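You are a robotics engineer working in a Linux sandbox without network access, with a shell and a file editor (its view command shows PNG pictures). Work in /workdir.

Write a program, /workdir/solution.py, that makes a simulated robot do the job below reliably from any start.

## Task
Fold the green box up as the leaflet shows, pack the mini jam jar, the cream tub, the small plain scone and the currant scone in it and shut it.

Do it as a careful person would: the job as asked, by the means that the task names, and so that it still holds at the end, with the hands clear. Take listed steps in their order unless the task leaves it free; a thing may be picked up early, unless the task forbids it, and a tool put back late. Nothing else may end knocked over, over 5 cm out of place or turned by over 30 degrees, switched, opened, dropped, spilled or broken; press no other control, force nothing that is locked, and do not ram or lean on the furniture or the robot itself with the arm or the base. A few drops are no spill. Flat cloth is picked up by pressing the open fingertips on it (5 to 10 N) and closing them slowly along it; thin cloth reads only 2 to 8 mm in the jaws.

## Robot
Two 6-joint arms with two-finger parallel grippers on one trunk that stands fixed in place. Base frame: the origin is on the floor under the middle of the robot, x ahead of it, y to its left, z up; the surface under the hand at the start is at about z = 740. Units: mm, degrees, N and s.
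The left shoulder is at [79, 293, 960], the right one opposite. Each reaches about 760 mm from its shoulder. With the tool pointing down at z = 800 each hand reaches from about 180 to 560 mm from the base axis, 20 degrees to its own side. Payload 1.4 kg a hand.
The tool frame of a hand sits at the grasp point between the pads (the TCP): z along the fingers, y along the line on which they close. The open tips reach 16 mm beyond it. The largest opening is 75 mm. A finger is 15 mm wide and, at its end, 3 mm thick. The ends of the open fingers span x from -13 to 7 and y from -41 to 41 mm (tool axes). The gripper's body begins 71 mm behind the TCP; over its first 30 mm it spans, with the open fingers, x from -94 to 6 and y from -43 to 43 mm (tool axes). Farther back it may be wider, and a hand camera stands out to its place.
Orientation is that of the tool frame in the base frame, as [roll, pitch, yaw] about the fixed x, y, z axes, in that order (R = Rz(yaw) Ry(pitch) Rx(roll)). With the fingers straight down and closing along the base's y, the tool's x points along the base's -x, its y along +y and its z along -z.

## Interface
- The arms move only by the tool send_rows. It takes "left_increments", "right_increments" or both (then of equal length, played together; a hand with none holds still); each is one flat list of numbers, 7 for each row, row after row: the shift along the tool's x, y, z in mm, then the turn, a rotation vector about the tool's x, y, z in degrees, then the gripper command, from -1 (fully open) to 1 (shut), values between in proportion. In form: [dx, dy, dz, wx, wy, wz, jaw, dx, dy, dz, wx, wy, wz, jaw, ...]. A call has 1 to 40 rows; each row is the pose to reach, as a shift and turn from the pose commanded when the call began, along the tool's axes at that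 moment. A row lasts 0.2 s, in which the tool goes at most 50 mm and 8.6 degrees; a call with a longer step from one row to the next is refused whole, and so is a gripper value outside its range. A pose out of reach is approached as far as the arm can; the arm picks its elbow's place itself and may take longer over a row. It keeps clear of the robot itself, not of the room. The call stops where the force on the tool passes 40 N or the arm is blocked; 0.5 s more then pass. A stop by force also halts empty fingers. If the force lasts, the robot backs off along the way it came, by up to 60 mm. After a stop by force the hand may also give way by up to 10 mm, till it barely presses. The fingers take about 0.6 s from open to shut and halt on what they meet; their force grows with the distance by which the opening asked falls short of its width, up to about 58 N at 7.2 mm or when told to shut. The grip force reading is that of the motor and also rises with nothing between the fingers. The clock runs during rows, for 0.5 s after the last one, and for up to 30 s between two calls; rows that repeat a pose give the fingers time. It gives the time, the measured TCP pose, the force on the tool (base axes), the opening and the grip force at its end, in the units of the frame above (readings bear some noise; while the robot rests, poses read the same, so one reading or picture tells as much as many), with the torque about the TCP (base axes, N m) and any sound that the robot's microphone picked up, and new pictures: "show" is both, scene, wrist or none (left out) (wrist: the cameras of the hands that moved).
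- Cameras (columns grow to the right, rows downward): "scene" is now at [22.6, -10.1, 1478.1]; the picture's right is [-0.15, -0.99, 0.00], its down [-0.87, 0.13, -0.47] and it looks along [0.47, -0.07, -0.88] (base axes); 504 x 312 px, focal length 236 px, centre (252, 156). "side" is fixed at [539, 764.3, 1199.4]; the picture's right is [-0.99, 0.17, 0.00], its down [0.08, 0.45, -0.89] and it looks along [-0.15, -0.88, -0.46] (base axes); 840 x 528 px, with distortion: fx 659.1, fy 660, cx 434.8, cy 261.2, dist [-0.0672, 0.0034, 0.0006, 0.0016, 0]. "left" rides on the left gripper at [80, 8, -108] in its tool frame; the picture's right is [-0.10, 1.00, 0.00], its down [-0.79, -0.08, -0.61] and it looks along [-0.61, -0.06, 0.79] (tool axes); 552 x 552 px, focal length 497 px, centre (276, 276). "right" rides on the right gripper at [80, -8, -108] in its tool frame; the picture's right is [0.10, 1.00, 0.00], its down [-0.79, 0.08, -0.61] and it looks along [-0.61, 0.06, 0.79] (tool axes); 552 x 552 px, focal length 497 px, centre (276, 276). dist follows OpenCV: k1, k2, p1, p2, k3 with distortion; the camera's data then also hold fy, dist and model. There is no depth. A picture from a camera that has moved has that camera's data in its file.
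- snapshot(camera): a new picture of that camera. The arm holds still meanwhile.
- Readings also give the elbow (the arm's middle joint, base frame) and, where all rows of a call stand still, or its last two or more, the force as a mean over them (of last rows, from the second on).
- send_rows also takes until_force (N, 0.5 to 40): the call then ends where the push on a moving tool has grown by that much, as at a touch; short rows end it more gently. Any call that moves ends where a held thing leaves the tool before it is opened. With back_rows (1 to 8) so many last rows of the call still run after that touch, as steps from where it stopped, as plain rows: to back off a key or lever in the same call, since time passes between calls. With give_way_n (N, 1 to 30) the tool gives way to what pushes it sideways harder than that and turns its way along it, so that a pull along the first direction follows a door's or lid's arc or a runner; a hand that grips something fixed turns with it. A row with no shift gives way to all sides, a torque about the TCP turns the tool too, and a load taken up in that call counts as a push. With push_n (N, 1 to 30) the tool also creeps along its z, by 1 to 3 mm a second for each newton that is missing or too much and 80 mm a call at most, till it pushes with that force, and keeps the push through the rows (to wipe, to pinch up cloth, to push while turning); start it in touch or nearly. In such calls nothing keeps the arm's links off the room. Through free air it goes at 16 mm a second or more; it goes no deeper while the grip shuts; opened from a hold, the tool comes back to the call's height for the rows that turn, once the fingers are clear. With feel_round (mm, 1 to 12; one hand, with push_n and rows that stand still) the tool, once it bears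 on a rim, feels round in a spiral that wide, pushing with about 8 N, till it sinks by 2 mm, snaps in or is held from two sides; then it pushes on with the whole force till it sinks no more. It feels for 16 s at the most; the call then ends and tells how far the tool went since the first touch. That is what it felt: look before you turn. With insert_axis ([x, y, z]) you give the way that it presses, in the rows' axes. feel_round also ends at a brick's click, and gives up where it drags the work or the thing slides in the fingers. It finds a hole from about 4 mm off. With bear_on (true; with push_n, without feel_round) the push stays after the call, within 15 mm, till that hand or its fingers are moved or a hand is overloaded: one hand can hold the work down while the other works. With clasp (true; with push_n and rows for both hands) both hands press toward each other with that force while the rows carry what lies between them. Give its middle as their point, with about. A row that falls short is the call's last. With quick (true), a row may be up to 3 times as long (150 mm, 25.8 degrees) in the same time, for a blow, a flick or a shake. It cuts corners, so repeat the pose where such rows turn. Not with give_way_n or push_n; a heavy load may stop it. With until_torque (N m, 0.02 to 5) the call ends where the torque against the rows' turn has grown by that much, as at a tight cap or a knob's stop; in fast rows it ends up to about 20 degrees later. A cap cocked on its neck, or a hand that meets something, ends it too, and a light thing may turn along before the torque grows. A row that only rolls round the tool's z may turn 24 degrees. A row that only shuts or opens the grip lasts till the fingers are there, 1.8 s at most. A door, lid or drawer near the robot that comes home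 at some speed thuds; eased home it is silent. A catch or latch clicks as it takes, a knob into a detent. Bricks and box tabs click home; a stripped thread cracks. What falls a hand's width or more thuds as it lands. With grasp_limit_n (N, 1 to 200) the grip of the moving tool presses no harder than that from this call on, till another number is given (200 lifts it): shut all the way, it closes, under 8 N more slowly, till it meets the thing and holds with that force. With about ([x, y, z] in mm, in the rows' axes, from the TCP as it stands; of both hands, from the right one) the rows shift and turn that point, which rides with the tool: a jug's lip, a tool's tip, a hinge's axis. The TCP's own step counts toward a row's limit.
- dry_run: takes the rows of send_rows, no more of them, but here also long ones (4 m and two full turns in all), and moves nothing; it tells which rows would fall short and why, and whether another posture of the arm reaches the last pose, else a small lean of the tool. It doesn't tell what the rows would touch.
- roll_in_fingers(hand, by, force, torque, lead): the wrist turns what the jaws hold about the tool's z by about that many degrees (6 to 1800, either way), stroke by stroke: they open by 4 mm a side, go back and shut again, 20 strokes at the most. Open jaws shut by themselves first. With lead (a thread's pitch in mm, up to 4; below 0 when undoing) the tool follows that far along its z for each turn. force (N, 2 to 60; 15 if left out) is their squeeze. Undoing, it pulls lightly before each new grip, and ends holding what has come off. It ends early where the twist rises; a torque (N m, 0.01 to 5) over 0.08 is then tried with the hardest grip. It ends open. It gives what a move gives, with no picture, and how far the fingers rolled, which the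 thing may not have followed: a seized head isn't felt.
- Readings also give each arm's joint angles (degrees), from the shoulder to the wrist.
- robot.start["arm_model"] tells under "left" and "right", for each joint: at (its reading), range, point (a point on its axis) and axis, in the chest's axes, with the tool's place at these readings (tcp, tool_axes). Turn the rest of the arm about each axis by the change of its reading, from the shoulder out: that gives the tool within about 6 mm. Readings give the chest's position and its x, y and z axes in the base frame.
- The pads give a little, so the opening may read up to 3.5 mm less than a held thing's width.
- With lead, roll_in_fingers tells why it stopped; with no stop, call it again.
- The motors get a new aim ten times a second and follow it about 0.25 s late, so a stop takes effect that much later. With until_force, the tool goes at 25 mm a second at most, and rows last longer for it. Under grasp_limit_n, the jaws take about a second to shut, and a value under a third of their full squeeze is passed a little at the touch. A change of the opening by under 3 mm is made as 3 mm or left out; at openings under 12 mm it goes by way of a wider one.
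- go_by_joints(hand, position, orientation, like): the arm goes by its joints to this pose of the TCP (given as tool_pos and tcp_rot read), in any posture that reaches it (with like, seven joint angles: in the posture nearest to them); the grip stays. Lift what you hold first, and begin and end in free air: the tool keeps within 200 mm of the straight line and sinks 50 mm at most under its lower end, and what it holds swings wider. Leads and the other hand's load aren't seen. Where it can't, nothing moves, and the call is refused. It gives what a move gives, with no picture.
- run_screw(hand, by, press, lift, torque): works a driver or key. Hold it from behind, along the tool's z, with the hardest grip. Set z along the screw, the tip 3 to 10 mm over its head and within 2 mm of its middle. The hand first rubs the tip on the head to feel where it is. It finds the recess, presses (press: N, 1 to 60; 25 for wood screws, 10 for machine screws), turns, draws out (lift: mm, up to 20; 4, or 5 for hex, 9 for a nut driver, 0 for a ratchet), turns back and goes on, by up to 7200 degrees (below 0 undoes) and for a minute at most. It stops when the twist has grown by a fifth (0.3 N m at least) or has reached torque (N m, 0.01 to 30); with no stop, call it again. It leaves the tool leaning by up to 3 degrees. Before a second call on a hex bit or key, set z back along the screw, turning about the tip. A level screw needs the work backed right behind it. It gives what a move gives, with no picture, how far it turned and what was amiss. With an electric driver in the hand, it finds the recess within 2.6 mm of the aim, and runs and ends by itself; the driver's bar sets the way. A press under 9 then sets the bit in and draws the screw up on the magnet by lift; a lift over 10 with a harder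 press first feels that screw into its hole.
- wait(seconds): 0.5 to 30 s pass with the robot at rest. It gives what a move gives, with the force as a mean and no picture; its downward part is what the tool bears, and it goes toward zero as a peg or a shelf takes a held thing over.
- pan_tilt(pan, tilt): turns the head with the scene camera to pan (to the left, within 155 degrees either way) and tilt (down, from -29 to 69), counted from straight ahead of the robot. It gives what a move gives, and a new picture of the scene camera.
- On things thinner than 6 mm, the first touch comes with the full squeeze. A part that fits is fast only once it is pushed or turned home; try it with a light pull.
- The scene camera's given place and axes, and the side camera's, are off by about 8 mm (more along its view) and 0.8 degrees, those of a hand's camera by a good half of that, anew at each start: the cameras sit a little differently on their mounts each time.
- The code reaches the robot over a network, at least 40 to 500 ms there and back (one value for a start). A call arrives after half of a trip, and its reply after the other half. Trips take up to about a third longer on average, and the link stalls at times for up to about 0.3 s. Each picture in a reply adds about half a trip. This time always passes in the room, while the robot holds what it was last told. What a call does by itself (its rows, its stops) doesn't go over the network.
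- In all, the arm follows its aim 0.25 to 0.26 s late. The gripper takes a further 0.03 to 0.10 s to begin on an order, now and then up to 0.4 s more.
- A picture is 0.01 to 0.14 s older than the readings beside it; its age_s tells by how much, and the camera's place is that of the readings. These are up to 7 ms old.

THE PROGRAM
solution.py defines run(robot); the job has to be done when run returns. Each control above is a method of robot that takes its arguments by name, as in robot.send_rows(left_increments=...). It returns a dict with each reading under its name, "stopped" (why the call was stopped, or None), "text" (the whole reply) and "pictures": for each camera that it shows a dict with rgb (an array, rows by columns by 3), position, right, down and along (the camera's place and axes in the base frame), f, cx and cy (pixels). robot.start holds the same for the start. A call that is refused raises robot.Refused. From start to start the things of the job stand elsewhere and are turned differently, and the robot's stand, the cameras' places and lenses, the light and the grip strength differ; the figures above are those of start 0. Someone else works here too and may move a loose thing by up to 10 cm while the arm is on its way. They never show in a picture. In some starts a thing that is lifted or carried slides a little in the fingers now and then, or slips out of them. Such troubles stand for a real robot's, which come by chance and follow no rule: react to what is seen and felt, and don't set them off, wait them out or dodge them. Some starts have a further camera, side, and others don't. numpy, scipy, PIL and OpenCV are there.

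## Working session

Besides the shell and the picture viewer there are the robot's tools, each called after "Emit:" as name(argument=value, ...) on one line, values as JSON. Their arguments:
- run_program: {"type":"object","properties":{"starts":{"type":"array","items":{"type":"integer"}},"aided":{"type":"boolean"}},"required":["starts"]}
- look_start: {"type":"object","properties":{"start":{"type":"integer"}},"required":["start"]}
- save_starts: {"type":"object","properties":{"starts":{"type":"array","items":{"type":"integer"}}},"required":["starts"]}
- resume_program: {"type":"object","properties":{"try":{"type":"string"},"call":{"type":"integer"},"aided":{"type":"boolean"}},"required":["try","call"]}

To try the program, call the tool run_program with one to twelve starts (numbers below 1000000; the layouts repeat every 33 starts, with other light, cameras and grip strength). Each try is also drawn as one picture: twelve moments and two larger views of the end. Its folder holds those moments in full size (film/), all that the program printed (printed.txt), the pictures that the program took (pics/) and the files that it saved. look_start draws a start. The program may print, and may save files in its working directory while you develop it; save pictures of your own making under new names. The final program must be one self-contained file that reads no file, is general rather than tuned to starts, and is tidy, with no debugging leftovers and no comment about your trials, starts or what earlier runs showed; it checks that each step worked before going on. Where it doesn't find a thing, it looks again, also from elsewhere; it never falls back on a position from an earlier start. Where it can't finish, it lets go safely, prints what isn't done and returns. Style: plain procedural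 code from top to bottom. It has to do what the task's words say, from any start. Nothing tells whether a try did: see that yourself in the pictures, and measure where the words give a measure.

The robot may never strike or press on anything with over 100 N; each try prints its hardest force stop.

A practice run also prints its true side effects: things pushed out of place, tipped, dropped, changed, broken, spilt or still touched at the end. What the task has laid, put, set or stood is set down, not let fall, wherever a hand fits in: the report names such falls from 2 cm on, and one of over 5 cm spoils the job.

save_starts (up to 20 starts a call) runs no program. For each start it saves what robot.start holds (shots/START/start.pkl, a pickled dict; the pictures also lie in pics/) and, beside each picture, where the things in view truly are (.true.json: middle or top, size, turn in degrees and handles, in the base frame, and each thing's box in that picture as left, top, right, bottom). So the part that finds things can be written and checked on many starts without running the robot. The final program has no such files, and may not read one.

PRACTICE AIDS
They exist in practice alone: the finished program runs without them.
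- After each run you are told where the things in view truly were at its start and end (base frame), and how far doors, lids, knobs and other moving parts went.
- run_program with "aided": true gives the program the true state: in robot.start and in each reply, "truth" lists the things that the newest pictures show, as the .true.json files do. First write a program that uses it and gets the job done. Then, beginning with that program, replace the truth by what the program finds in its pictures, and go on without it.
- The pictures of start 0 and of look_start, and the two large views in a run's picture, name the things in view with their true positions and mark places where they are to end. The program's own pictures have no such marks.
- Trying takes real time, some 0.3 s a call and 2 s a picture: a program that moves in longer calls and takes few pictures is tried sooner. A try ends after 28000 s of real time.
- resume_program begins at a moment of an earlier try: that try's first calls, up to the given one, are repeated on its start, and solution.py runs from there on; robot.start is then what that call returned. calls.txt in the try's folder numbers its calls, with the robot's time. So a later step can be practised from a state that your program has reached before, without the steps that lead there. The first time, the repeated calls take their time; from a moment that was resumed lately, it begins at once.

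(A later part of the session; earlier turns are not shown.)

```bash
cd /workdir; cat src/d_see.py; ls dev tools exp; cat tools/x.sh tools/lg.sh tools/build.py
```

```text
# ---------------------------------------------------------------- seeing the box

def given_camera(picture):
    view = Rotation.from_matrix(np.array([picture[k] for k in ("right", "down", "along")]).T)
    return TABLE_AXES @ (np.array(picture["position"]) - TABLE_ORIGIN), TABLE_AXES @ view.as_matrix()


def project(shot, points):
    local = (points - shot.eye) @ shot.view
    return local[..., :2] / np.maximum(local[..., 2:], 1) * shot.f + shot.centre


def rays(shot, pixels):
    flat = (np.asarray(pixels, float) - shot.centre) / shot.f
    return np.concatenate([flat, np.ones_like(flat[..., :1])], -1) @ shot.view.T


def sample(image, pixels, outside=0.0):
    return ndimage.map_coordinates(image, [pixels[..., 1] - 0.5, pixels[..., 0] - 0.5], np.float32,
                                   order=1, cval=outside)


def aim_camera(shot):
    """Set a picture's camera by the estimate, and how its place and turn depend on the estimate."""
    slope = np.zeros((6, SIZE))
    if shot.camera == "scene":
        shot.eye, shot.view = shot.given[0] + S.x[HEAD][:3], turn(S.x[HEAD][3:]) @ shot.given[1]
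        slope[:, HEAD] = np.eye(6)
    else:
        errors, (offset, view) = arm_errors(shot.camera), S.arm[shot.camera].mount
        place, axes, points, joint_axes, frames = chain(shot.camera, shot.joints, errors)
        shot.eye, shot.view = place + axes @ (offset + errors[26:29]), axes @ turn(errors[29:]) @ view
        turns = np.r_[joint_axes, [X, Y]]
        shifts = np.radians(np.cross(turns, shot.eye - np.r_[points, points[:1], points[:1]]))
        own = slope[:, ARM[shot.camera]:ARM[shot.camera] + 32]
        own[:, [0, 1, 2, 3, 4, 5, 24, 25]] = np.c_[shifts, turns].T
        own[:3, 6:24] = np.hstack([np.eye(3), *frames[:5]])
        own[:3, 26:29] = own[3:, 29:] = axes
    shot.slope = slope


def body_spheres(hand, joints, gap):
    """The gripper, its camera, the wrist and the forearm as rows of centre and radius."""
    place, axes, points, _, _ = chain(hand, joints, arm_errors(hand))
    rods = [((-43, 0, -95), (-43, 0, -175), 31), ((-10, 0, -112), (70, 0, -112), 10),
            ((87, 0, -112), (87, 0, -112), 24)]
    for s in (-1, 1):
        y = s * gap / 2
        rods += [((2, y + s * 2, 11), (0, y + s * 5, -12), 6),
                 ((-4, y + s * 9, -26), (-4, y + s * 12, -50), 12),
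                 ((-12, y + s * 4, -2), (-42, y + s * 8, -33), 7),
                 ((-28, y + s * 11, -45), (-84, y + s * 11, -58), 12),
                 ((-10, s * 22, -72), (-80, s * 22, -72), 20)]
    rods = [(place + axes @ a, place + axes @ b, r) for a, b, r in rods]
    wrist = place + axes @ (-43, 0, -168)
    housing = wrist + (points[4] - wrist) * 72 / np.linalg.norm(points[4] - wrist)
    rods += [(wrist, housing, 32), (housing, points[3], 34), (points[3], points[2], 36),
             (points[2], points[1], 36)]
    return np.array([(*c, r) for a, b, r in rods
                     for c in np.linspace(a, b, int(np.linalg.norm(b - a) / r) + 2)])


def cover(shot, mask, spheres):
    depths = (spheres[:, :3] - shot.eye) @ shot.view[:, 2]
    for centre, radius, depth in zip(project(shot, spheres[:, :3]), spheres[:, 3], depths):
        if depth > radius and abs(centre).max() < 3000:
            stretch = np.sqrt(1 + np.sum(((centre - shot.centre) / shot.f) ** 2))
            cv2.circle(mask, np.int32(centre).tolist(), int(radius * shot.f / depth * stretch), 1, -1)


def robot_mask(shot):
    """Where the robot's own parts hide the table in a picture."""
    mask = np.zeros(shot.rgb.shape[:2], np.uint8)
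    for hand in HANDS:
        gap = S.reply[hand + "_finger_gap"]
        if hand != shot.camera:
            cover(shot, mask, body_spheres(hand, link_angles(hand), gap) + (0, 0, 0, 6))
            continue
        place, axes = true_pose(hand)
        parts = [[(8, y, z) for y in (-47, 47) for z in (-64, -80)] + [(-94, -47, -64), (-94, 47, -64)]]
        for s in (-1, 1):
            parts.append([(x, s * (gap / 2 + y), z) for x, thick, z in
                          ((8, 3, 16), (-5, 3, 16), (8, 25, -50), (8, 25, -66), (-94, 25, -50))
                          for y in (0, thick)])
        for part in parts:
            hull = cv2.convexHull(np.int32(project(shot, place + np.array(part) @ axes.T)))
            cv2.fillConvexPoly(mask, hull, 1)
            cv2.polylines(mask, [hull], True, 1, 14 if S.arm[hand].mounted else 50)
    return mask


def take(camera, picture=None):
    """A new picture with its camera, its greenness and what hides parts of it."""
    picture = picture or call("snapshot", camera=camera)["pictures"][camera]
    shot = SimpleNamespace(camera=camera, rgb=np.asarray(picture["rgb"]), f=picture["f"],
                           centre=np.array([picture["cx"], picture["cy"]]), given=given_camera(picture),
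                           joints=None if camera == "scene" else link_angles(camera))
    aim_camera(shot)
    smooth = cv2.GaussianBlur(shot.rgb.astype(np.float32), (0, 0), 0.7) + 4
    red, green, blue = smooth.transpose(2, 0, 1)
    shot.smooth = smooth
    shot.green = np.log(green / np.maximum(red, 0.9 * blue))
    shot.contrast = (green - red) / cv2.GaussianBlur(green, (0, 0), 8)
    shot.hidden = robot_mask(shot)
    return shot


def cast(eye, directions, frames):
    """How many lengths of each direction it is from the eye to each panel's nearer face."""
    rotations, shifts = frames
    starts = np.einsum("ki,kij->kj", eye - shifts, rotations)[:, None]
    ways = directions @ rotations
    reach = (np.sign(starts[..., 2]) * CARD / 2 - starts[..., 2]) / (ways[..., 2] + 1e-9)
    hit = panel_at(starts + ways * reach[..., None]) == np.arange(len(NAMES))[:, None]
    return np.where(hit & (reach > 0), reach, np.inf)


def visible_edges(shot, frames):
    """The edge points that should show as a border of green: panels, points, pixels, normals."""
    rotations, shifts = frames[0][EDGE_PANEL], frames[1][EDGE_PANEL]
    middle = np.einsum("nij,nj->ni", rotations, EDGE_POINT) + shifts
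    outward = np.einsum("nij,nj->ni", rotations, EDGE_NORMAL)
    face = rotations[:, :, 2] * np.sign(np.sum((shot.eye - middle) * rotations[:, :, 2], 1))[:, None]
    points = middle + face * CARD / 2
    pixels = project(shot, points)
    along = project(shot, points + np.cross(face, outward)) - pixels
    normals = along[:, ::-1] * (1, -1) / (np.linalg.norm(along, axis=1)[:, None] + 1e-9)
    spread = np.sum((project(shot, points + outward) - pixels) * normals, 1)
    normals *= np.sign(spread)[:, None]
    cut_width = np.sum((project(shot, points - face * CARD) - pixels) * normals, 1)
    depth = (points - shot.eye) @ shot.view[:, 2]
    keep = (depth > 30) & (abs(spread) * depth > 0.15 * shot.f) & (sample(shot.hidden, pixels, 1) == 0)
    keep = np.flatnonzero(keep)
    open_view = cast(shot.eye, rays(shot, pixels[keep]), frames).min(0) > depth[keep] - 5
    beyond = cast(shot.eye, rays(shot, pixels[keep] + 1.5 * normals[keep]), frames).min(0)
    keep = keep[open_view & (np.isinf(beyond) | (EDGE_CUT[keep] & (cut_width[keep] > 2.5)))]
    return EDGE_PANEL[keep], points[keep], pixels[keep], normals[keep]


def edge_slopes(shot, x, frames, panels, points, pixels, normals):
    """How far each edge point moves along its normal with the camera, the box and each crease."""
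    depth = (points - shot.eye) @ shot.view[:, 2]
    pull = np.c_[normals, -np.sum(normals * (pixels - shot.centre), 1) / shot.f]
    pull = (pull * (shot.f / depth)[:, None]) @ shot.view.T
    columns = [-pull, -np.radians(np.cross(points - shot.eye, pull)), pull[:, :2],
               np.radians(np.cross(points - (*x[BOX][:2], 0), pull))[:, 2:]]
    for k, name in enumerate(NAMES):
        _, point, axis, _ = PANELS[name]
        arm = points - (frames[0][k] @ (*point, 0) + frames[1][k])
        columns.append(np.radians(np.cross(arm, pull) @ (frames[0][k] @ axis)) * CARRIED[name][panels])
    return np.column_stack(columns)


def find_borders(shot, pixels, normals, ranges):
    """How far along its normal from each pixel green ends; nan where it does not within range."""
    steps = np.arange(-int(ranges.max()) - 5, int(ranges.max()) + 6)
    line = pixels[:, None] + normals[:, None] * steps[:, None]
    green, contrast = sample(shot.green, line, np.nan), sample(shot.contrast, line, np.nan)
    inside = 2 if shot.camera == "scene" else 3
    fits = (green[:, 5 - inside:-5 - inside] > 0.13) & (np.minimum(green[:, 7:-3], green[:, 9:-1]) < 0.11)
    fits &= (sample(shot.hidden, line, 1)[:, 5:-5] == 0) & (abs(steps[5:-5]) <= ranges[:, None])
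    drop = np.nan_to_num(contrast[:, 4:-6] - contrast[:, 6:-4])
    best = (drop * fits * (1 - 0.4 * abs(steps[5:-5]) / ranges[:, None])).argmax(1)
    best, rows = np.clip(best, 1, drop.shape[1] - 2), np.arange(len(pixels))
    before, peak, after = (drop[rows, best + k] for k in (-1, 0, 1))
    fine = np.clip((before - after) / np.minimum(2 * (before - 2 * peak + after), -1e-6), -0.5, 0.5)
    return np.where(fits[rows, best] & (peak > 0.04), steps[5:-5][best] + fine, np.nan)


def fit_box(shot, least=0.55):
    """Correct the whole estimate by the box's edges in a picture. Returns for each panel how many
    of its edge points were met and how many should show, or None where the picture does not fit."""
    link = np.r_[shot.slope, np.eye(SIZE)[BOX.start:]]
    jitter = np.zeros(len(link))
    jitter[:6] = [0.2] * 3 + [0.03] * 3 if shot.camera == "scene" else [0.6] * 3 + [0.15] * 3
    prior = link @ S.cov @ link.T + np.diag(jitter ** 2)
    eye, view, change, unit = shot.eye, shot.view, np.zeros(len(link)), np.eye(len(link))
    for share in (2.5, 2, 1.5, 1, 0.7, 0.45, 0.3, 0.15, 0.07, 0, 0):
        x = np.r_[S.x[:BOX.start], S.x[BOX.start:] + change[6:]]
        shot.eye, shot.view = eye + change[:3], turn(change[3:6]) @ view
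        frames = panel_frames(x)
        panels, points, pixels, normals = visible_edges(shot, frames)
        if len(panels) < 15:
            break
        slopes = edge_slopes(shot, x, frames, panels, points, pixels, normals)
        ranges = np.minimum(share * np.sqrt(np.sum(slopes @ prior * slopes, 1)), 40 * share) + 4
        offsets = find_borders(shot, pixels, normals, ranges)
        found = np.isfinite(offsets)
        slopes, ranges, target = slopes[found], ranges[found], offsets[found] + slopes[found] @ change
        for _ in range(4):
            miss = target - slopes @ change
            weights = 1 / (1 + (4 * miss / ranges) ** 2) / (ranges / 2.5) ** 2
            information = slopes.T @ (slopes * weights[:, None])
            pull = np.linalg.solve(unit + information @ prior, slopes.T @ (weights * target))
            change = prior @ pull
    met = abs(offsets) < 2.5 if len(panels) >= 15 else np.zeros(0, bool)
    show_fit(shot, pixels, met, change, prior)  #DEV
    if met.sum() < max(15, least * len(met)):
        aim_camera(shot)
        return None
    gain = S.cov @ link.T
    S.x = S.x + gain @ pull
    S.cov = S.cov - gain @ np.linalg.solve(unit + information @ prior, information) @ gain.T
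    S.cov = (S.cov + S.cov.T) / 2
    return {name: (met[panels == k].sum(), (panels == k).sum()) for k, name in enumerate(NAMES)}


def fit_fingertips(shot):
    """Find where a hand's camera sits from its open fingertips, seen against the green card."""
    hand, half = shot.camera, S.reply[shot.camera + "_finger_gap"] / 2 + 1.2
    offset, view = S.arm[hand].mount
    corners = np.array([(7.5, -half, 16), (7.5, half, 16)])

    def seen(errors):
        local = (corners - offset - errors[:3]) @ turn(errors[3:]) @ view
        return local[:, :2] / local[:, 2:] * shot.f + shot.centre

    index = np.arange(26, 32) + ARM[hand]
    found = []
    for column, row in seen(S.x[index]).astype(int):
        window = shot.green[row - 50:row + 60, column - 45:column + 45]
        level = (np.percentile(window, 80) + np.percentile(window[-20:], 15)) / 2
        labels = ndimage.label(ndimage.binary_opening(window < level, np.ones((3, 3))))[0]
        finger = labels == np.bincount(labels[-1], minlength=2)[1:].argmax() + 1
        rows, columns = np.nonzero(finger)
        if len(rows) < 200 or rows.min() < 5 or finger[rows.min() + 8].sum() > 22:
            return False
        found.append((column - 44.5 + columns[rows < rows.min() + 4].mean(), row - 50 + rows.min()))
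    for _ in range(2):
        slope = np.array([(seen(S.x[index] + e) - seen(S.x[index])).ravel() for e in np.eye(6)]).T
        gain = S.cov[:, index] @ slope.T
        gain = gain @ np.linalg.inv(slope @ gain[index] + 1.5 * np.eye(4))
        S.x = S.x + gain @ (found - seen(S.x[index])).ravel()
        S.cov = S.cov - gain @ slope @ S.cov[index]
    log("fingertips", hand, np.ravel(found), (found - seen(S.x[index])).ravel(), S.x[index])  #DEV
    S.arm[hand].mounted = True
    return True


dev:
__pycache__
body.py
core.py
devtools.py
fake.py
half.txt
kin.py
lib0.py
lib1.py
vis0.py

exp:
e1.py
e2.py
e3.py
e4.py
e5.py
e6.py
e7.py
e8.py
lib.py

tools:
build.py
cal.py
cal2.py
cal3.py
fitall.py
geo.py
kp.py
last.sh
lg.sh
mont.py
outl.py
t.py
top.py
x.sh
#!/bin/bash
# x.sh exp.py : build dev solution with exp/lib.py + exp
cd /workdir; cat exp/lib.py $1 > /tmp/exp.py; python3 tools/build.py dev /tmp/exp.py
#!/bin/bash
d=$(ls -dt /workdir/runs/*/ | head -1); echo $d; cut -c1-240 $d/log.txt | sed 's/  */ /g; s/\[ /[/g; s/ \]/]/g; s/\.0,/,/g' | awk '/TRUTH/{sub(/^#[0-9]+ /,""); sub(/TRUTH/,""); printf " |%s", $0; next}{printf "\n%s",$0}' | grep . | tail -n ${1:-200}; tail -4 $d/printed.txt
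"""build.py dev [exp.py] -> dev/core.py + solution.py (with hooks) ; build.py final -> clean solution.py"""
import glob,sys
src=''.join(open(f).read() for f in sorted(glob.glob('/workdir/src/*.py')))
if sys.argv[1]=='final':
    open('/workdir/solution.py','w').write(''.join(l for l in src.splitlines(True) if '#DEV' not in l).rstrip()+'\n')
else:
    src+='\n'+open('/workdir/dev/devtools.py').read(); open('/workdir/dev/core.py','w').write(src)
    open('/workdir/solution.py','w').write(src+'\n'+(open(sys.argv[2]).read() if len(sys.argv)>2 else ''))
```

Emit:
resume_program(try="061_start2", call=423, aided=true)

```text
start 2: the program ran to its end; ended at 746 s after 67 calls; force stops 0; side effects: none; picture: runs/064_start2/film.png
truly, at the start (base frame, mm): green box middle [388.0, -44.0, 742.0], turned -90.0 degrees; mini jam jar middle [568.0, -282.0, 761.0], turned -25.0 degrees; green box inside top [392.0, -44.0, 743.0], turned -90.0 degrees; cream tub middle [515.0, -431.0, 757.0], turned -10.0 degrees; small plain scone middle [658.0, 192.0, 758.0], turned 87.0 degrees; currant scone middle [363.0, 282.0, 758.0], turned 44.0 degrees; green box right front ear middle [295.0, -171.0, 742.0], turned to -0.0 degrees (shut 90.0, open 0.0); green box left front ear middle [295.0, 84.0, 742.0], turned to -0.0 degrees (shut 90.0, open 0.0); green box right outer wall middle [389.0, -180.0, 742.0], turned to 0.0 degrees (shut 90.0, open 0.0); green box right wall top middle [389.0, -216.0, 742.0], turned to -0.0 degrees (shut 90.0, open 0.0); green box right inner wall middle [389.0, -252.0, 742.0], turned to -0.0 degrees (shut 90.0, open 0.0); green box front wall middle [294.0, -44.0, 742.0], turned to -0.0 degrees (shut 90.0, open 0.0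); green box left outer wall middle [388.0, 93.0, 742.0], turned to 0.0 degrees (shut 90.0, open 0.0); green box right back ear middle [482.0, -171.0, 742.0], turned to -0.0 degrees (shut 90.0, open 0.0); green box left wall top middle [388.0, 129.0, 742.0], turned to -0.0 degrees (shut 90.0, open 0.0); green box left inner wall middle [388.0, 165.0, 742.0], turned to -0.0 degrees (shut 90.0, open 0.0)
truly, at the end (base frame, mm): green box middle [384.0, 8.0, 741.0], turned -90.0 degrees; mini jam jar middle [579.0, -227.0, 761.0], turned -31.0 degrees; green box inside top [388.0, 8.0, 743.0], turned -90.0 degrees; cream tub middle [515.0, -431.0, 757.0], turned -10.0 degrees; small plain scone middle [658.0, 192.0, 758.0], turned 87.0 degrees; currant scone middle [554.0, 257.0, 758.0], turned 42.0 degrees; green box left lid wing middle [426.0, 96.0, 870.0], turned to 98.0 degrees (shut 90.0, open 0.0); green box left wall top middle [384.0, 108.0, 808.0], turned to 80.7 degrees (shut 90.0, open 0.0); green box right lid wing middle [425.0, -80.0, 870.0], turned to 98.8 degrees (shut 90.0, open 0.0); green box right wall top middle [383.0, -92.0, 808.0], turned to 80.7 degrees (shut 90.0, open 0.0); green box tuck flap middle [427.0, 8.0, 939.0], turned to 68.4 degrees (shut 90.0, open 0.0); green box left inner wall middle [384.0, 104.0, 776.0], turned to 98.6 degrees (shut 90.0, open 0.0); green box left outer wall middle [384.0, 111.0, 775.0], turned to 89.7 degrees (shut 90.0, open 0.0); green box lid middle [450.0, 8.0, 867.0], turned to -2.8 degrees (shut 90.0, open 0.0); green box right front ear middle [349.0, -92.0, 773.0], turned to 89.6 degrees (shut 90.0, open 0.0); green box right inner wall middle [383.0, -89.0, 776.0], turned to 98.6 degrees (shut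 90.0, open 0.0)
truly, parts that move: green box right front ear turns from 90 (shut) to 0 (open) degrees: -0 at the start, -0 to 89.6 on the way, 89.6 at the end; green box left front ear turns from 90 (shut) to 0 (open) degrees: -0 at the start, -0 to 90.1 on the way, 89.6 at the end; green box right outer wall turns from 90 (shut) to 0 (open) degrees: 0 at the start, 0 to 89.6 on the way, 89.6 at the end; green box right wall top turns from 90 (shut) to 0 (open) degrees: -0 at the start, -0 to 80.7 on the way, 80.7 at the end; green box right inner wall turns from 90 (shut) to 0 (open) degrees: -0 at the start, -0 to 98.6 on the way, 98.6 at the end; green box front wall turns from 90 (shut) to 0 (open) degrees: -0 at the start, -0 to 89.8 on the way, 89.8 at the end; green box left outer wall turns from 90 (shut) to 0 (open) degrees: 0 at the start, 0 to 90.4 on the way, 89.7 at the end; green box right back ear turns from 90 (shut) to 0 (open) degrees: -0 at the start, -0 to -0 on the way, -0 at the end
```

```bash
cd /workdir; tools/lg.sh 60 | sed -E 's/ (l|r)(BaEa|FrEa|In|Ou|To)=[0-9]+//g'; ls runs/064_start2/pics | head -60
```

```text
/workdir/runs/064_start2/
 |cheat  lWi=98 rWi=99 Tu=44 (-9, 382, 741, -1, 0)
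#427 strip l tip [-102.1 -13.9 69.] err [-2.5 1.2 -0.] F [-0.4 0. 21.1] gap 0.0 
#428 on r tip [-5.5 -0.8 218.9] err [0.3 -0.1 1.3] F [-1.6 0.6 2.4] gap 0.0  | Fr=90 lWi=98 rWi=99 Tu=44 (-9, 382, 741, -1, 0)
#430 (14, 50) r tip [-3.3 -37.6 192.7] err [2.5 4.9 -4.8] F [-2.2 5.5 1.7] gap 0.0  | Fr=90 lWi=98 rWi=99 Tu=44 (-9, 382, 741, -1, 0)
#433 (20, 70) r tip [-4. -51.6 167.2] err [1.9 9.7 -0.3] F [-2.6 4.3 2.4] gap 0.0  | Fr=90 lWi=98 rWi=99 Tu=59 (-9, 382, 741, -1, 0)
#436 (20, 95) r tip [-4.5 -47. 145.2] err [1.4 9.3 3.4] F [-0.2 -1.9 4.5] gap 0.0  | Fr=90 lWi=98 Li=-4 rWi=99 Tu=87 (-9, 382, 741, -1, 0)
#439 (20, 117) r tip [-6.1 -27.1 124.9] err [0.5 13.5 5.1] F [-1. 0.6 3.1] gap 0.0  | Fr=90 lWi=98 Li=-7 rWi=99 Tu=97 (-9, 382, 741, -1, 0)
#442 (20, 117) r tip [-7.2 -22.7 123.] err [-0.5 18. 3.2] F [-0.8 -2. 3.3] gap 0.0  | Fr=90 lWi=98 Li=-8 rWi=99 Tu=100 (-9, 382, 741, -1, 0) |cheat  Ba=89 Fr=90 lWi=98 Li=-1 Tu=57 (-9, 382, 741, -1, 0)
#447 SAVED l
#448 face r tip [0.5 39. 212.1] err [0.6 2.4 -1.5] F [-2.4 6. 1.6] gap 0.0  | Fr=90 lWi=98 Li=2 rWi=99 Tu=57 (-9, 382, 741, -1, 0)
#450 (np.float64(3.9), 78) r tip [0.4 21.5 197.5] err [0.4 3.8 -0.1] F [-2.2 3.8 2.] gap 0.0  | Fr=90 lWi=98 Li=7 rWi=99 Tu=69 (-9, 382, 741, -1, 0)
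#453 (22, 92) r tip [0.2 -5.8 175.6] err [0.5 13. 8.] F [-0.8 3.1 1.5] gap 0.0  | Fr=90 lWi=98 Li=20 rWi=99 Tu=82 (-9, 382, 741, -1, 0)
#456 (30, 105) r tip [0.3 -16.2 157.1] err [0.5 11. 9.6] F [-3.7 2.7 4.2] gap 0.0  | Fr=90 lWi=98 Li=28 rWi=99 Tu=95 (-9, 382, 741, -1, 0)
#459 (45, 114) r tip [1.4 -29.5 129.9] err [1.6 10.1 11.7] F [-0.4 -2.1 5.5] gap 0.0  | Fr=90 lWi=98 Li=42 rWi=99 Tu=107 (-9, 382, 741, -1, 0)
#462 (57, 114) r tip [0.5 -36.5 105.4] err [0.7 11.3 9.6] F [-0.1 -0.4 2.7] gap 0.0  | Fr=90 lWi=98 Li=42 rWi=99 Tu=113 (-9, 383, 741, 0, 0)
#465 (62, 112) r tip [2.2 -39.4 93.] err [2.4 11.9 6.7] F [1.2 -0.4 2.5] gap 0.0  | Fr=90 lWi=98 Li=20 rWi=99 Tu=65 (-9, 383, 741, 0, 0)
#468 (66, 109) r tip [2.1 -44.4 83.9] err [2.2 10. 5.2] F [0.5 1. 1.8] gap 0.0  | Fr=90 lWi=98 Li=20 rWi=99 Tu=65 (-9, 383, 741, 0, 0)
#471 STOP None ["right hand out of reach, approached as far as the arm can: row 1 (row 1: the arm would meet the robot's body; short by 10.0 mm and 3.0 degrees)"] |left  Fr=90 lWi=98 Li=20 rWi=99 Tu=65 (-9, 383, 741, 0, 0)
#473 SAVED m
#475 (78, 1.5) r tip [4.2 -28.8 95.2] err [4.2 0.4 3.6] F [-0.4 0.3 10.5] gap 0.0  | Fr=90 lWi=98 Li=-10 Tu=115 (-9, 383, 741, 0, 0)
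#478 (90, 3) r tip [3.2 -17.4 90.] err [3.5 14.8 18.1] F [2.2 -1.5 15.1] gap 0.0  | Fr=90 lWi=98 Li=-9 (-9, 383, 741, 0, 0)
#481 (90, 8) r tip [4.9 -17.7 88.6] err [5.1 14.5 16.6] F [3.4 -4.9 19.1] gap 0.0  | Fr=90 lWi=98 Li=-8 (-9, 383, 741, 0, 0) |free  lWi=98 Li=-3 rWi=99 Tu=68 (-8, 384, 741, 0, 0) |free  lWi=98 Li=-3 rWi=99 Tu=68 (-8, 384, 741, 0, 0)
#490 SAVED n
496_scene.json
496_scene.png
497_side.json
497_side.png
498_scene.json
498_scene.png
502_side.json
502_side.png
504_side.json
504_side.png
505_scene.json
505_scene.png
507_side.json
507_side.png
508_scene.json
508_scene.png
510_side.json
510_side.png
511_scene.json
511_scene.png
513_side.json
513_side.png
514_scene.json
514_scene.png
516_side.json
516_side.png
517_scene.json
517_scene.png
519_side.json
519_side.png
520_scene.json
520_scene.png
522_side.json
522_side.png
524_side.json
524_side.png
525_scene.json
525_scene.png
527_side.json
527_side.png
528_scene.json
528_scene.png
530_side.json
530_side.png
531_scene.json
531_scene.png
533_side.json
533_side.png
534_scene.json
534_scene.png
536_side.json
536_side.png
537_scene.json
537_scene.png
539_side.json
539_side.png
540_scene.json
540_scene.png
542_side.json
542_side.png
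```

```bash
cd /workdir; cat dev/devtools.py dev/fake.py
```

```text
# development hooks, appended to the build
import pickle, os
np.set_printoptions(suppress=True, linewidth=220, precision=1)
LOG = open('log.txt', 'a') if 'runs' in os.getcwd() else None
TRUTH = {}
SHOW = [True]
def log(*a): print(f'#{getattr(S, "calls", 0)}', *a, file=LOG, flush=True)
def note_truth(r):
    extra = [k for k in r if not k.startswith(('left', 'right', 'chest', 'head')) and k not in ('clock', 'stopped', 'text', 'pictures', 'truth', 'taken', 'arm_model')]
    if extra: log('EXTRA', {k: r[k] for k in extra})
    for l in r.get('text', '').split('\n'):
        if any(w in l for w in ('sound', 'click', 'thud', 'heard', 'microphone')): log('TEXT', l[:200])
    if r.get('truth') and r.get('pictures'):
        TRUTH.clear(); TRUTH.update({t['name']: t for t in r['truth']})
def short(n): return ''.join(w[0] if w in ('left', 'right') else w[:2].capitalize() for w in n.replace(' wall', '').replace('lid wing', 'wing').replace(' flap', '').split())
def truth(tag=''):
    b = TRUTH.get('green box')
    log(tag, 'TRUTH', ' '.join(f"{short(n[10:])}={t['now']:.0f}" for n, t in sorted(TRUTH.items()) if 'now' in t and abs(t['now']) > 0.7), b and (-b['centre'][1], b['centre'][0], b['centre'][2], b['yaw'] + 90, b['tilt']))
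def estimate(tag=''):
    log(tag, 'EST', ' '.join(f"{short(n)}={crease(n):.0f}" for n in sorted(CREASE) if abs(crease(n)) > 0.7), S.x[BOX])
def state(h, tag=''):
    log(tag, h[0], 'tip', to_box(tip(h)), 'err', tip(h) - here(h)[:3], 'F', TABLE_AXES @ S.reply[h + '_force'], 'gap', S.reply[h + '_finger_gap'], S.reply.get('sound', ''))
def show_fit(shot, pixels, met, change, prior):
    if not SHOW[0]: return
    log('fit', shot.camera, f'{met.sum()}/{len(met)}', change[:9])
    im = shot.rgb[..., ::-1].copy(); im[shot.hidden > 0] //= 2
    for p, m in zip(pixels, met): cv2.circle(im, (int(p[0]), int(p[1])), 1, (0, 255, 255) if m else (0, 0, 255), -1)
    os.makedirs('fit', exist_ok=True); cv2.imwrite(f'fit/{S.calls:03d}_{shot.camera}.jpg', im)
def save(name):
    pickle.dump({k: v for k, v in S.__dict__.items() if k not in ('robot', 'reply')}, open(name + '.pkl', 'wb')); log('SAVED', name)
def restore(robot, path):
    S.__dict__.update(pickle.load(open(path, 'rb'))); S.robot, S.reply = robot, robot.start
    if len(S.x) < SIZE: S.x = np.insert(S.x, 73, 0); S.cov = np.insert(np.insert(S.cov, 73, 0, 0), 73, 0, 1)
    for a in S.arm.values(): a.goal = np.r_[a.goal, np.zeros(12 - len(a.goal))]
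def fold_state(**angles):
    x = S.x.copy()
    for k, v in angles.items():
        for n in CREASE:
            if n == k.replace('_', ' ') or n.endswith(' ' + k.replace('_', ' ')) and k not in ('front', 'back'): x[CREASE[n]] = v
    return x
_G = np.array([(a, b, 0) for a in np.arange(-240, 241, 5.) for b in np.arange(-127, 310, 5.)]); _K = panel_at(_G); _G, _K = np.r_[_G[_K >= 0], EDGE_POINT], np.r_[_K[_K >= 0], EDGE_PANEL]
def panel_cloud(x):
    R, t = panel_frames(x); return np.einsum('nij,nj->ni', R[_K], _G) + t[_K]
def spheres_at(h, p):
    j, m = joints_for(h, p); return body_spheres(h, j, p[6]), m
def clear_panels(sp, x, skip=(), ignore=0, at=None):
    P = panel_cloud(x); k = np.array([not any(NAMES[i] == s for s in skip) for i in range(len(NAMES))])[_K]
    if ignore: sp = sp[np.linalg.norm(sp[:, :3] - at, axis=1) > ignore]
    d = np.linalg.norm(sp[:, None, :3] - P[k][None], axis=2) - sp[:, 3:] - 1.5; i = np.unravel_index(d.argmin(), d.shape)
    return round(d[i]), NAMES[_K[k][i[1]]]
def clear_arms(a, b): return round((np.linalg.norm(a[:, None, :3] - b[None, :, :3], axis=2) - a[:, None, 3] - b[None, :, 3]).min())
def offline(box=(0, 390, 0)):
    import types
    set_up(types.SimpleNamespace(start=pickle.load(open('/workdir/shots/2/start.pkl', 'rb')))); S.x[BOX] = box
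def peek(tag='', cam='side'):
    seen = {}
    for c in cam.split('+'): call('snapshot', camera=c); seen.update(TRUTH)
    TRUTH.update(seen); truth(tag)

def note_move(plans):
    if LOG is None: return
    with open('moves.txt', 'a') as f:
        for h in plans:
            a = S.arm[h]; c = solve_joints(h, *a.command, a.joints)[0]
            print(SIDE[h], *np.r_[a.goal, a.joints, c, read_joints(h), a.way, S.reply[h + '_force']].round(3), file=f)
from scipy.spatial import ConvexHull
def _hull(v): return ConvexHull(np.array(v, float)).equations
def _box(x, y, z): return _hull([(a, b, c) for a in x for b in y for c in z])
_FINGER = {'tip': _hull([(x, y, z) for z, xs, t in ((16, (-4, 7.5), 2.5), (-8, (-26, 7.5), 6.5)) for x in xs for y in (0, t)]),
           'finger': _hull([(x, y, z) for z, xs, t in ((-8, (-26, 7.5), 6.5), (-29, (-45, 7.5), 15)) for x in xs for y in (0, t)]),
           'root': _hull([(x, y, z) for z, xs, t in ((-29, (-45, 7.5), 15), (-50, (-93, 7.5), 23), (-66, (-93, 7.5), 23)) for x in xs for y in (0, t)])}
_BODY = {'plate': _box((-94, 7), (-43, 43), (-80, -66)), 'motor': _box((-70, -12), (-29, 29), (-200, -80)), 'strut': _box((-12, 75), (-12, 12), (-120, -104)), 'camera': _box((70, 104), (-24, 24), (-127, -88))}
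def grip_clear(p, x, skip=(), parts=None):
    "least distances of the gripper's parts to panels and table: list of (distance, part, panel)"
    place, axes = tool_pose(p); keep = ~np.isin(_K, [NAMES.index(s) for s in skip]); L = (panel_cloud(x)[keep] - place) @ axes; K = _K[keep]; out = []
    F = np.c_[L[:, 0], abs(L[:, 1]) - p[6] / 2, L[:, 2]]
    for group, Q in ((_FINGER, F), (_BODY, L)):
        for name, eq in group.items():
            d = (Q @ eq[:, :3].T + eq[:, 3]).max(1) - 1.5
            for k in np.unique(K[d < 30]): out.append((round(d[K == k].min()), name, short(NAMES[k])))
    for name, v in (('root', [(-93, s * (p[6] / 2 + 23), -50) for s in (-1, 1)]), ('plate', [(a, b, -66) for a in (-94, 7) for b in (-43, 43)]), ('camera', [(a, b, c) for a in (70, 104) for b in (-24, 24) for c in (-127, -88)])):
        out.append((round((place + np.array(v) @ axes.T)[:, 2].min()), name, 'table'))
    return sorted(out)
def platform_clear(sp):
    sp = sp[:-7]; d = np.c_[np.maximum(sp[:, 1] - np.where(sp[:, 2] > 60, 160, 140), 0), np.maximum(sp[:, 2] - 125, 0)]
    return round((np.linalg.norm(d, axis=1) - sp[:, 3]).min())
def report(h, p, x, tag='', other=None, under=6):
    sp, m = spheres_at(h, p); seen = {}
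    for d, part, panel in grip_clear(p, x):
        if d < under: seen.setdefault((part, panel), d)
    print(tag, f'j{m:.0f} pl{platform_clear(sp)}', '' if other is None else f'arm{clear_arms(sp, other)}', ' '.join(f'{a}/{b}:{d}' for (a, b), d in seen.items()))

def cheat(h=None, off=(0, 0)):
    "set the estimate from the truth"
    peek('cheat', 'side+scene'); b = TRUTH['green box']; rock = b['tilt']
    S.x[BOX] = (-b['centre'][1] + off[0], b['centre'][0] - 61.5 * (1 - cos(rock)) + off[1], b['yaw'] + 90); S.x[CREASE['floor']] = rock
    for n, t in TRUTH.items():
        k = n[10:].replace(' wall top', ' top').replace(' wall', '').replace('lid wing', 'wing').replace(' flap', '').replace('lid tuck', 'tuck')
        if 'now' in t and k in CREASE: S.x[CREASE[k]] = t['now']
        elif 'now' in t: log('UNKNOWN', n)
"""kinematic stand-in to check reach of an experiment before a real try"""
import sys; sys.path.insert(0,'/workdir/dev')
import pickle,numpy as np,runpy,os,types
os.chdir('/workdir/view'); G=runpy.run_path('/workdir/solution.py'); g=G['run'].__globals__; S=g['S']
st=pickle.load(open('/workdir/shots/2/start.pkl','rb')); st['truth']=[dict(name='green box',centre=[388,-44,742],yaw=-90,tilt=0)]
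def call(name,**kw):
    S.calls+=1
    if name=='send_rows':
        for h in g['HANDS']:
            if h+'_increments' in kw:
                a=np.r_[[np.zeros(7)],np.reshape(kw[h+'_increments'],(-1,7))]
                if np.linalg.norm(np.diff(a[:,:3],axis=0),axis=1).max()>50: print('LONG ROW',S.calls)
                r=[g['turn'](v) for v in a[:,3:6]]
                if max(np.linalg.norm(g['turn_vector'](p.T@q)) for p,q in zip(r,r[1:]))>8.6: print('BIG TURN',S.calls)
        sp=[g['body_spheres'](h,S.arm[h].joints,S.arm[h].goal[6]) for h in g['HANDS']]; c=g['clear_arms'](*sp)
        if c<10: print('ARMS',S.calls,c)
        if min(map(g['platform_clear'],sp))<15: print('PLATFORM',S.calls,list(map(g['platform_clear'],sp)))
    return dict(stopped=None,text='',pictures=st['pictures'])
g.update(call=call,cheat=lambda *a,**k:0,tip=lambda h:S.arm[h].goal[:3],take=lambda *a,**k:None,fit_box=lambda *a,**k:{},fit_fingertips=lambda s:False,state=lambda *a:0,truth=lambda *a:0,save=lambda n:0,estimate=lambda *a:0,read_joints=lambda h:getattr(S.arm[h],'joints',np.array(st[h+'_joint angles'])[g['JOINTS']]))
g["TRUTH"].update({"green box "+n+w:dict(now=10) for n in g["NAMES"] for w in (""," wall")}); g["log"]=lambda *a:0
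g['expect_crease']=g['expect_crease']; g['cheat']=lambda *a,**k:[S.x.__setitem__(g['CREASE'][n],v) for n,v in eval(os.environ.get('C','{}')).items()]
g['run'](types.SimpleNamespace(start=st)); print('fake ok',S.calls)
```

```bash
cd /workdir; ls runs/064_start2/pics/*_side.png | tr '\n' ' '; python3 - <<'E'
import cv2,glob,numpy as np
fs=sorted(glob.glob('/workdir/runs/064_start2/pics/*_side.png'))
sel=fs[4:13]
ims=[]
for f in sel:
    im=cv2.imread(f); c=im[90:390,330:690]; c=cv2.resize(c,None,fx=1.4,fy=1.4); cv2.putText(c,f[-12:-9],(5,20),0,.7,(0,0,255),2); ims.append(c)
cv2.imwrite('/workdir/view/m.png',np.vstack([np.hstack(ims[i:i+3]) for i in (0,3,6)]))
E
```

```text
runs/064_start2/pics/497_side.png runs/064_start2/pics/502_side.png runs/064_start2/pics/504_side.png runs/064_start2/pics/507_side.png runs/064_start2/pics/510_side.png runs/064_start2/pics/513_side.png runs/064_start2/pics/516_side.png runs/064_start2/pics/519_side.png runs/064_start2/pics/522_side.png runs/064_start2/pics/524_side.png runs/064_start2/pics/527_side.png runs/064_start2/pics/530_side.png runs/064_start2/pics/533_side.png runs/064_start2/pics/536_side.png runs/064_start2/pics/539_side.png runs/064_start2/pics/542_side.png runs/064_start2/pics/545_side.png runs/064_start2/pics/549_side.png runs/064_start2/pics/552_side.png runs/064_start2/pics/555_side.png runs/064_start2/pics/559_side.png runs/064_start2/pics/562_side.png 
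```

View /workdir/view/m.png

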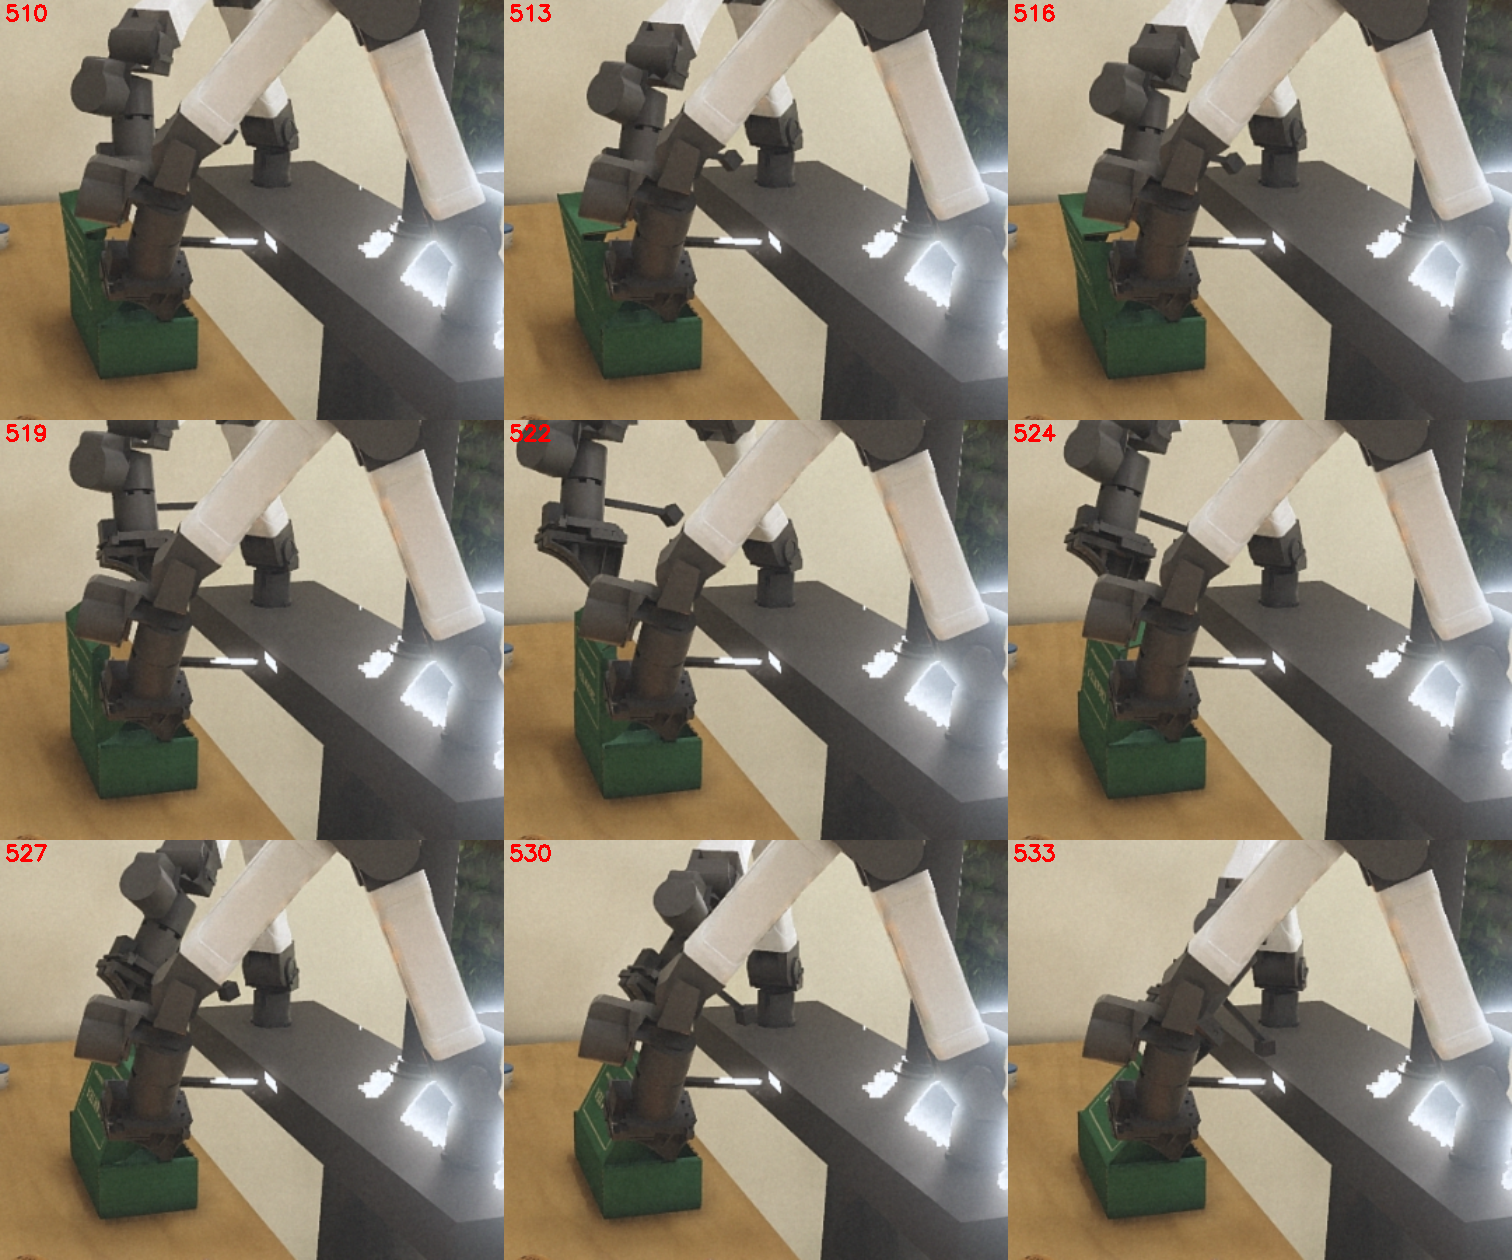

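```bash
cd /workdir; python3 - <<'E'
import cv2,glob,numpy as np
fs=sorted(glob.glob('/workdir/runs/064_start2/pics/*_scene.png'))
print([f[-13:-10] for f in fs])
sel=[f for f in fs if 522<int(f[-13:-10])<=546][:8]
ims=[]
for f in sel:
    im=cv2.imread(f); c=im[90:220,160:330]; c=cv2.resize(c,None,fx=2.2,fy=2.2,interpolation=cv2.INTER_CUBIC); cv2.putText(c,f[-13:-10],(5,20),0,.7,(0,0,255),2); ims.append(c)
while len(ims)<8: ims.append(ims[0]*0)
cv2.imwrite('/workdir/view/m.png',np.vstack([np.hstack(ims[i:i+4]) for i in (0,4)]))
E
```

```text
['496', '498', '505', '508', '511', '514', '517', '520', '525', '528', '531', '534', '537', '540', '543', '546', '550', '553', '556', '560', '563']
```

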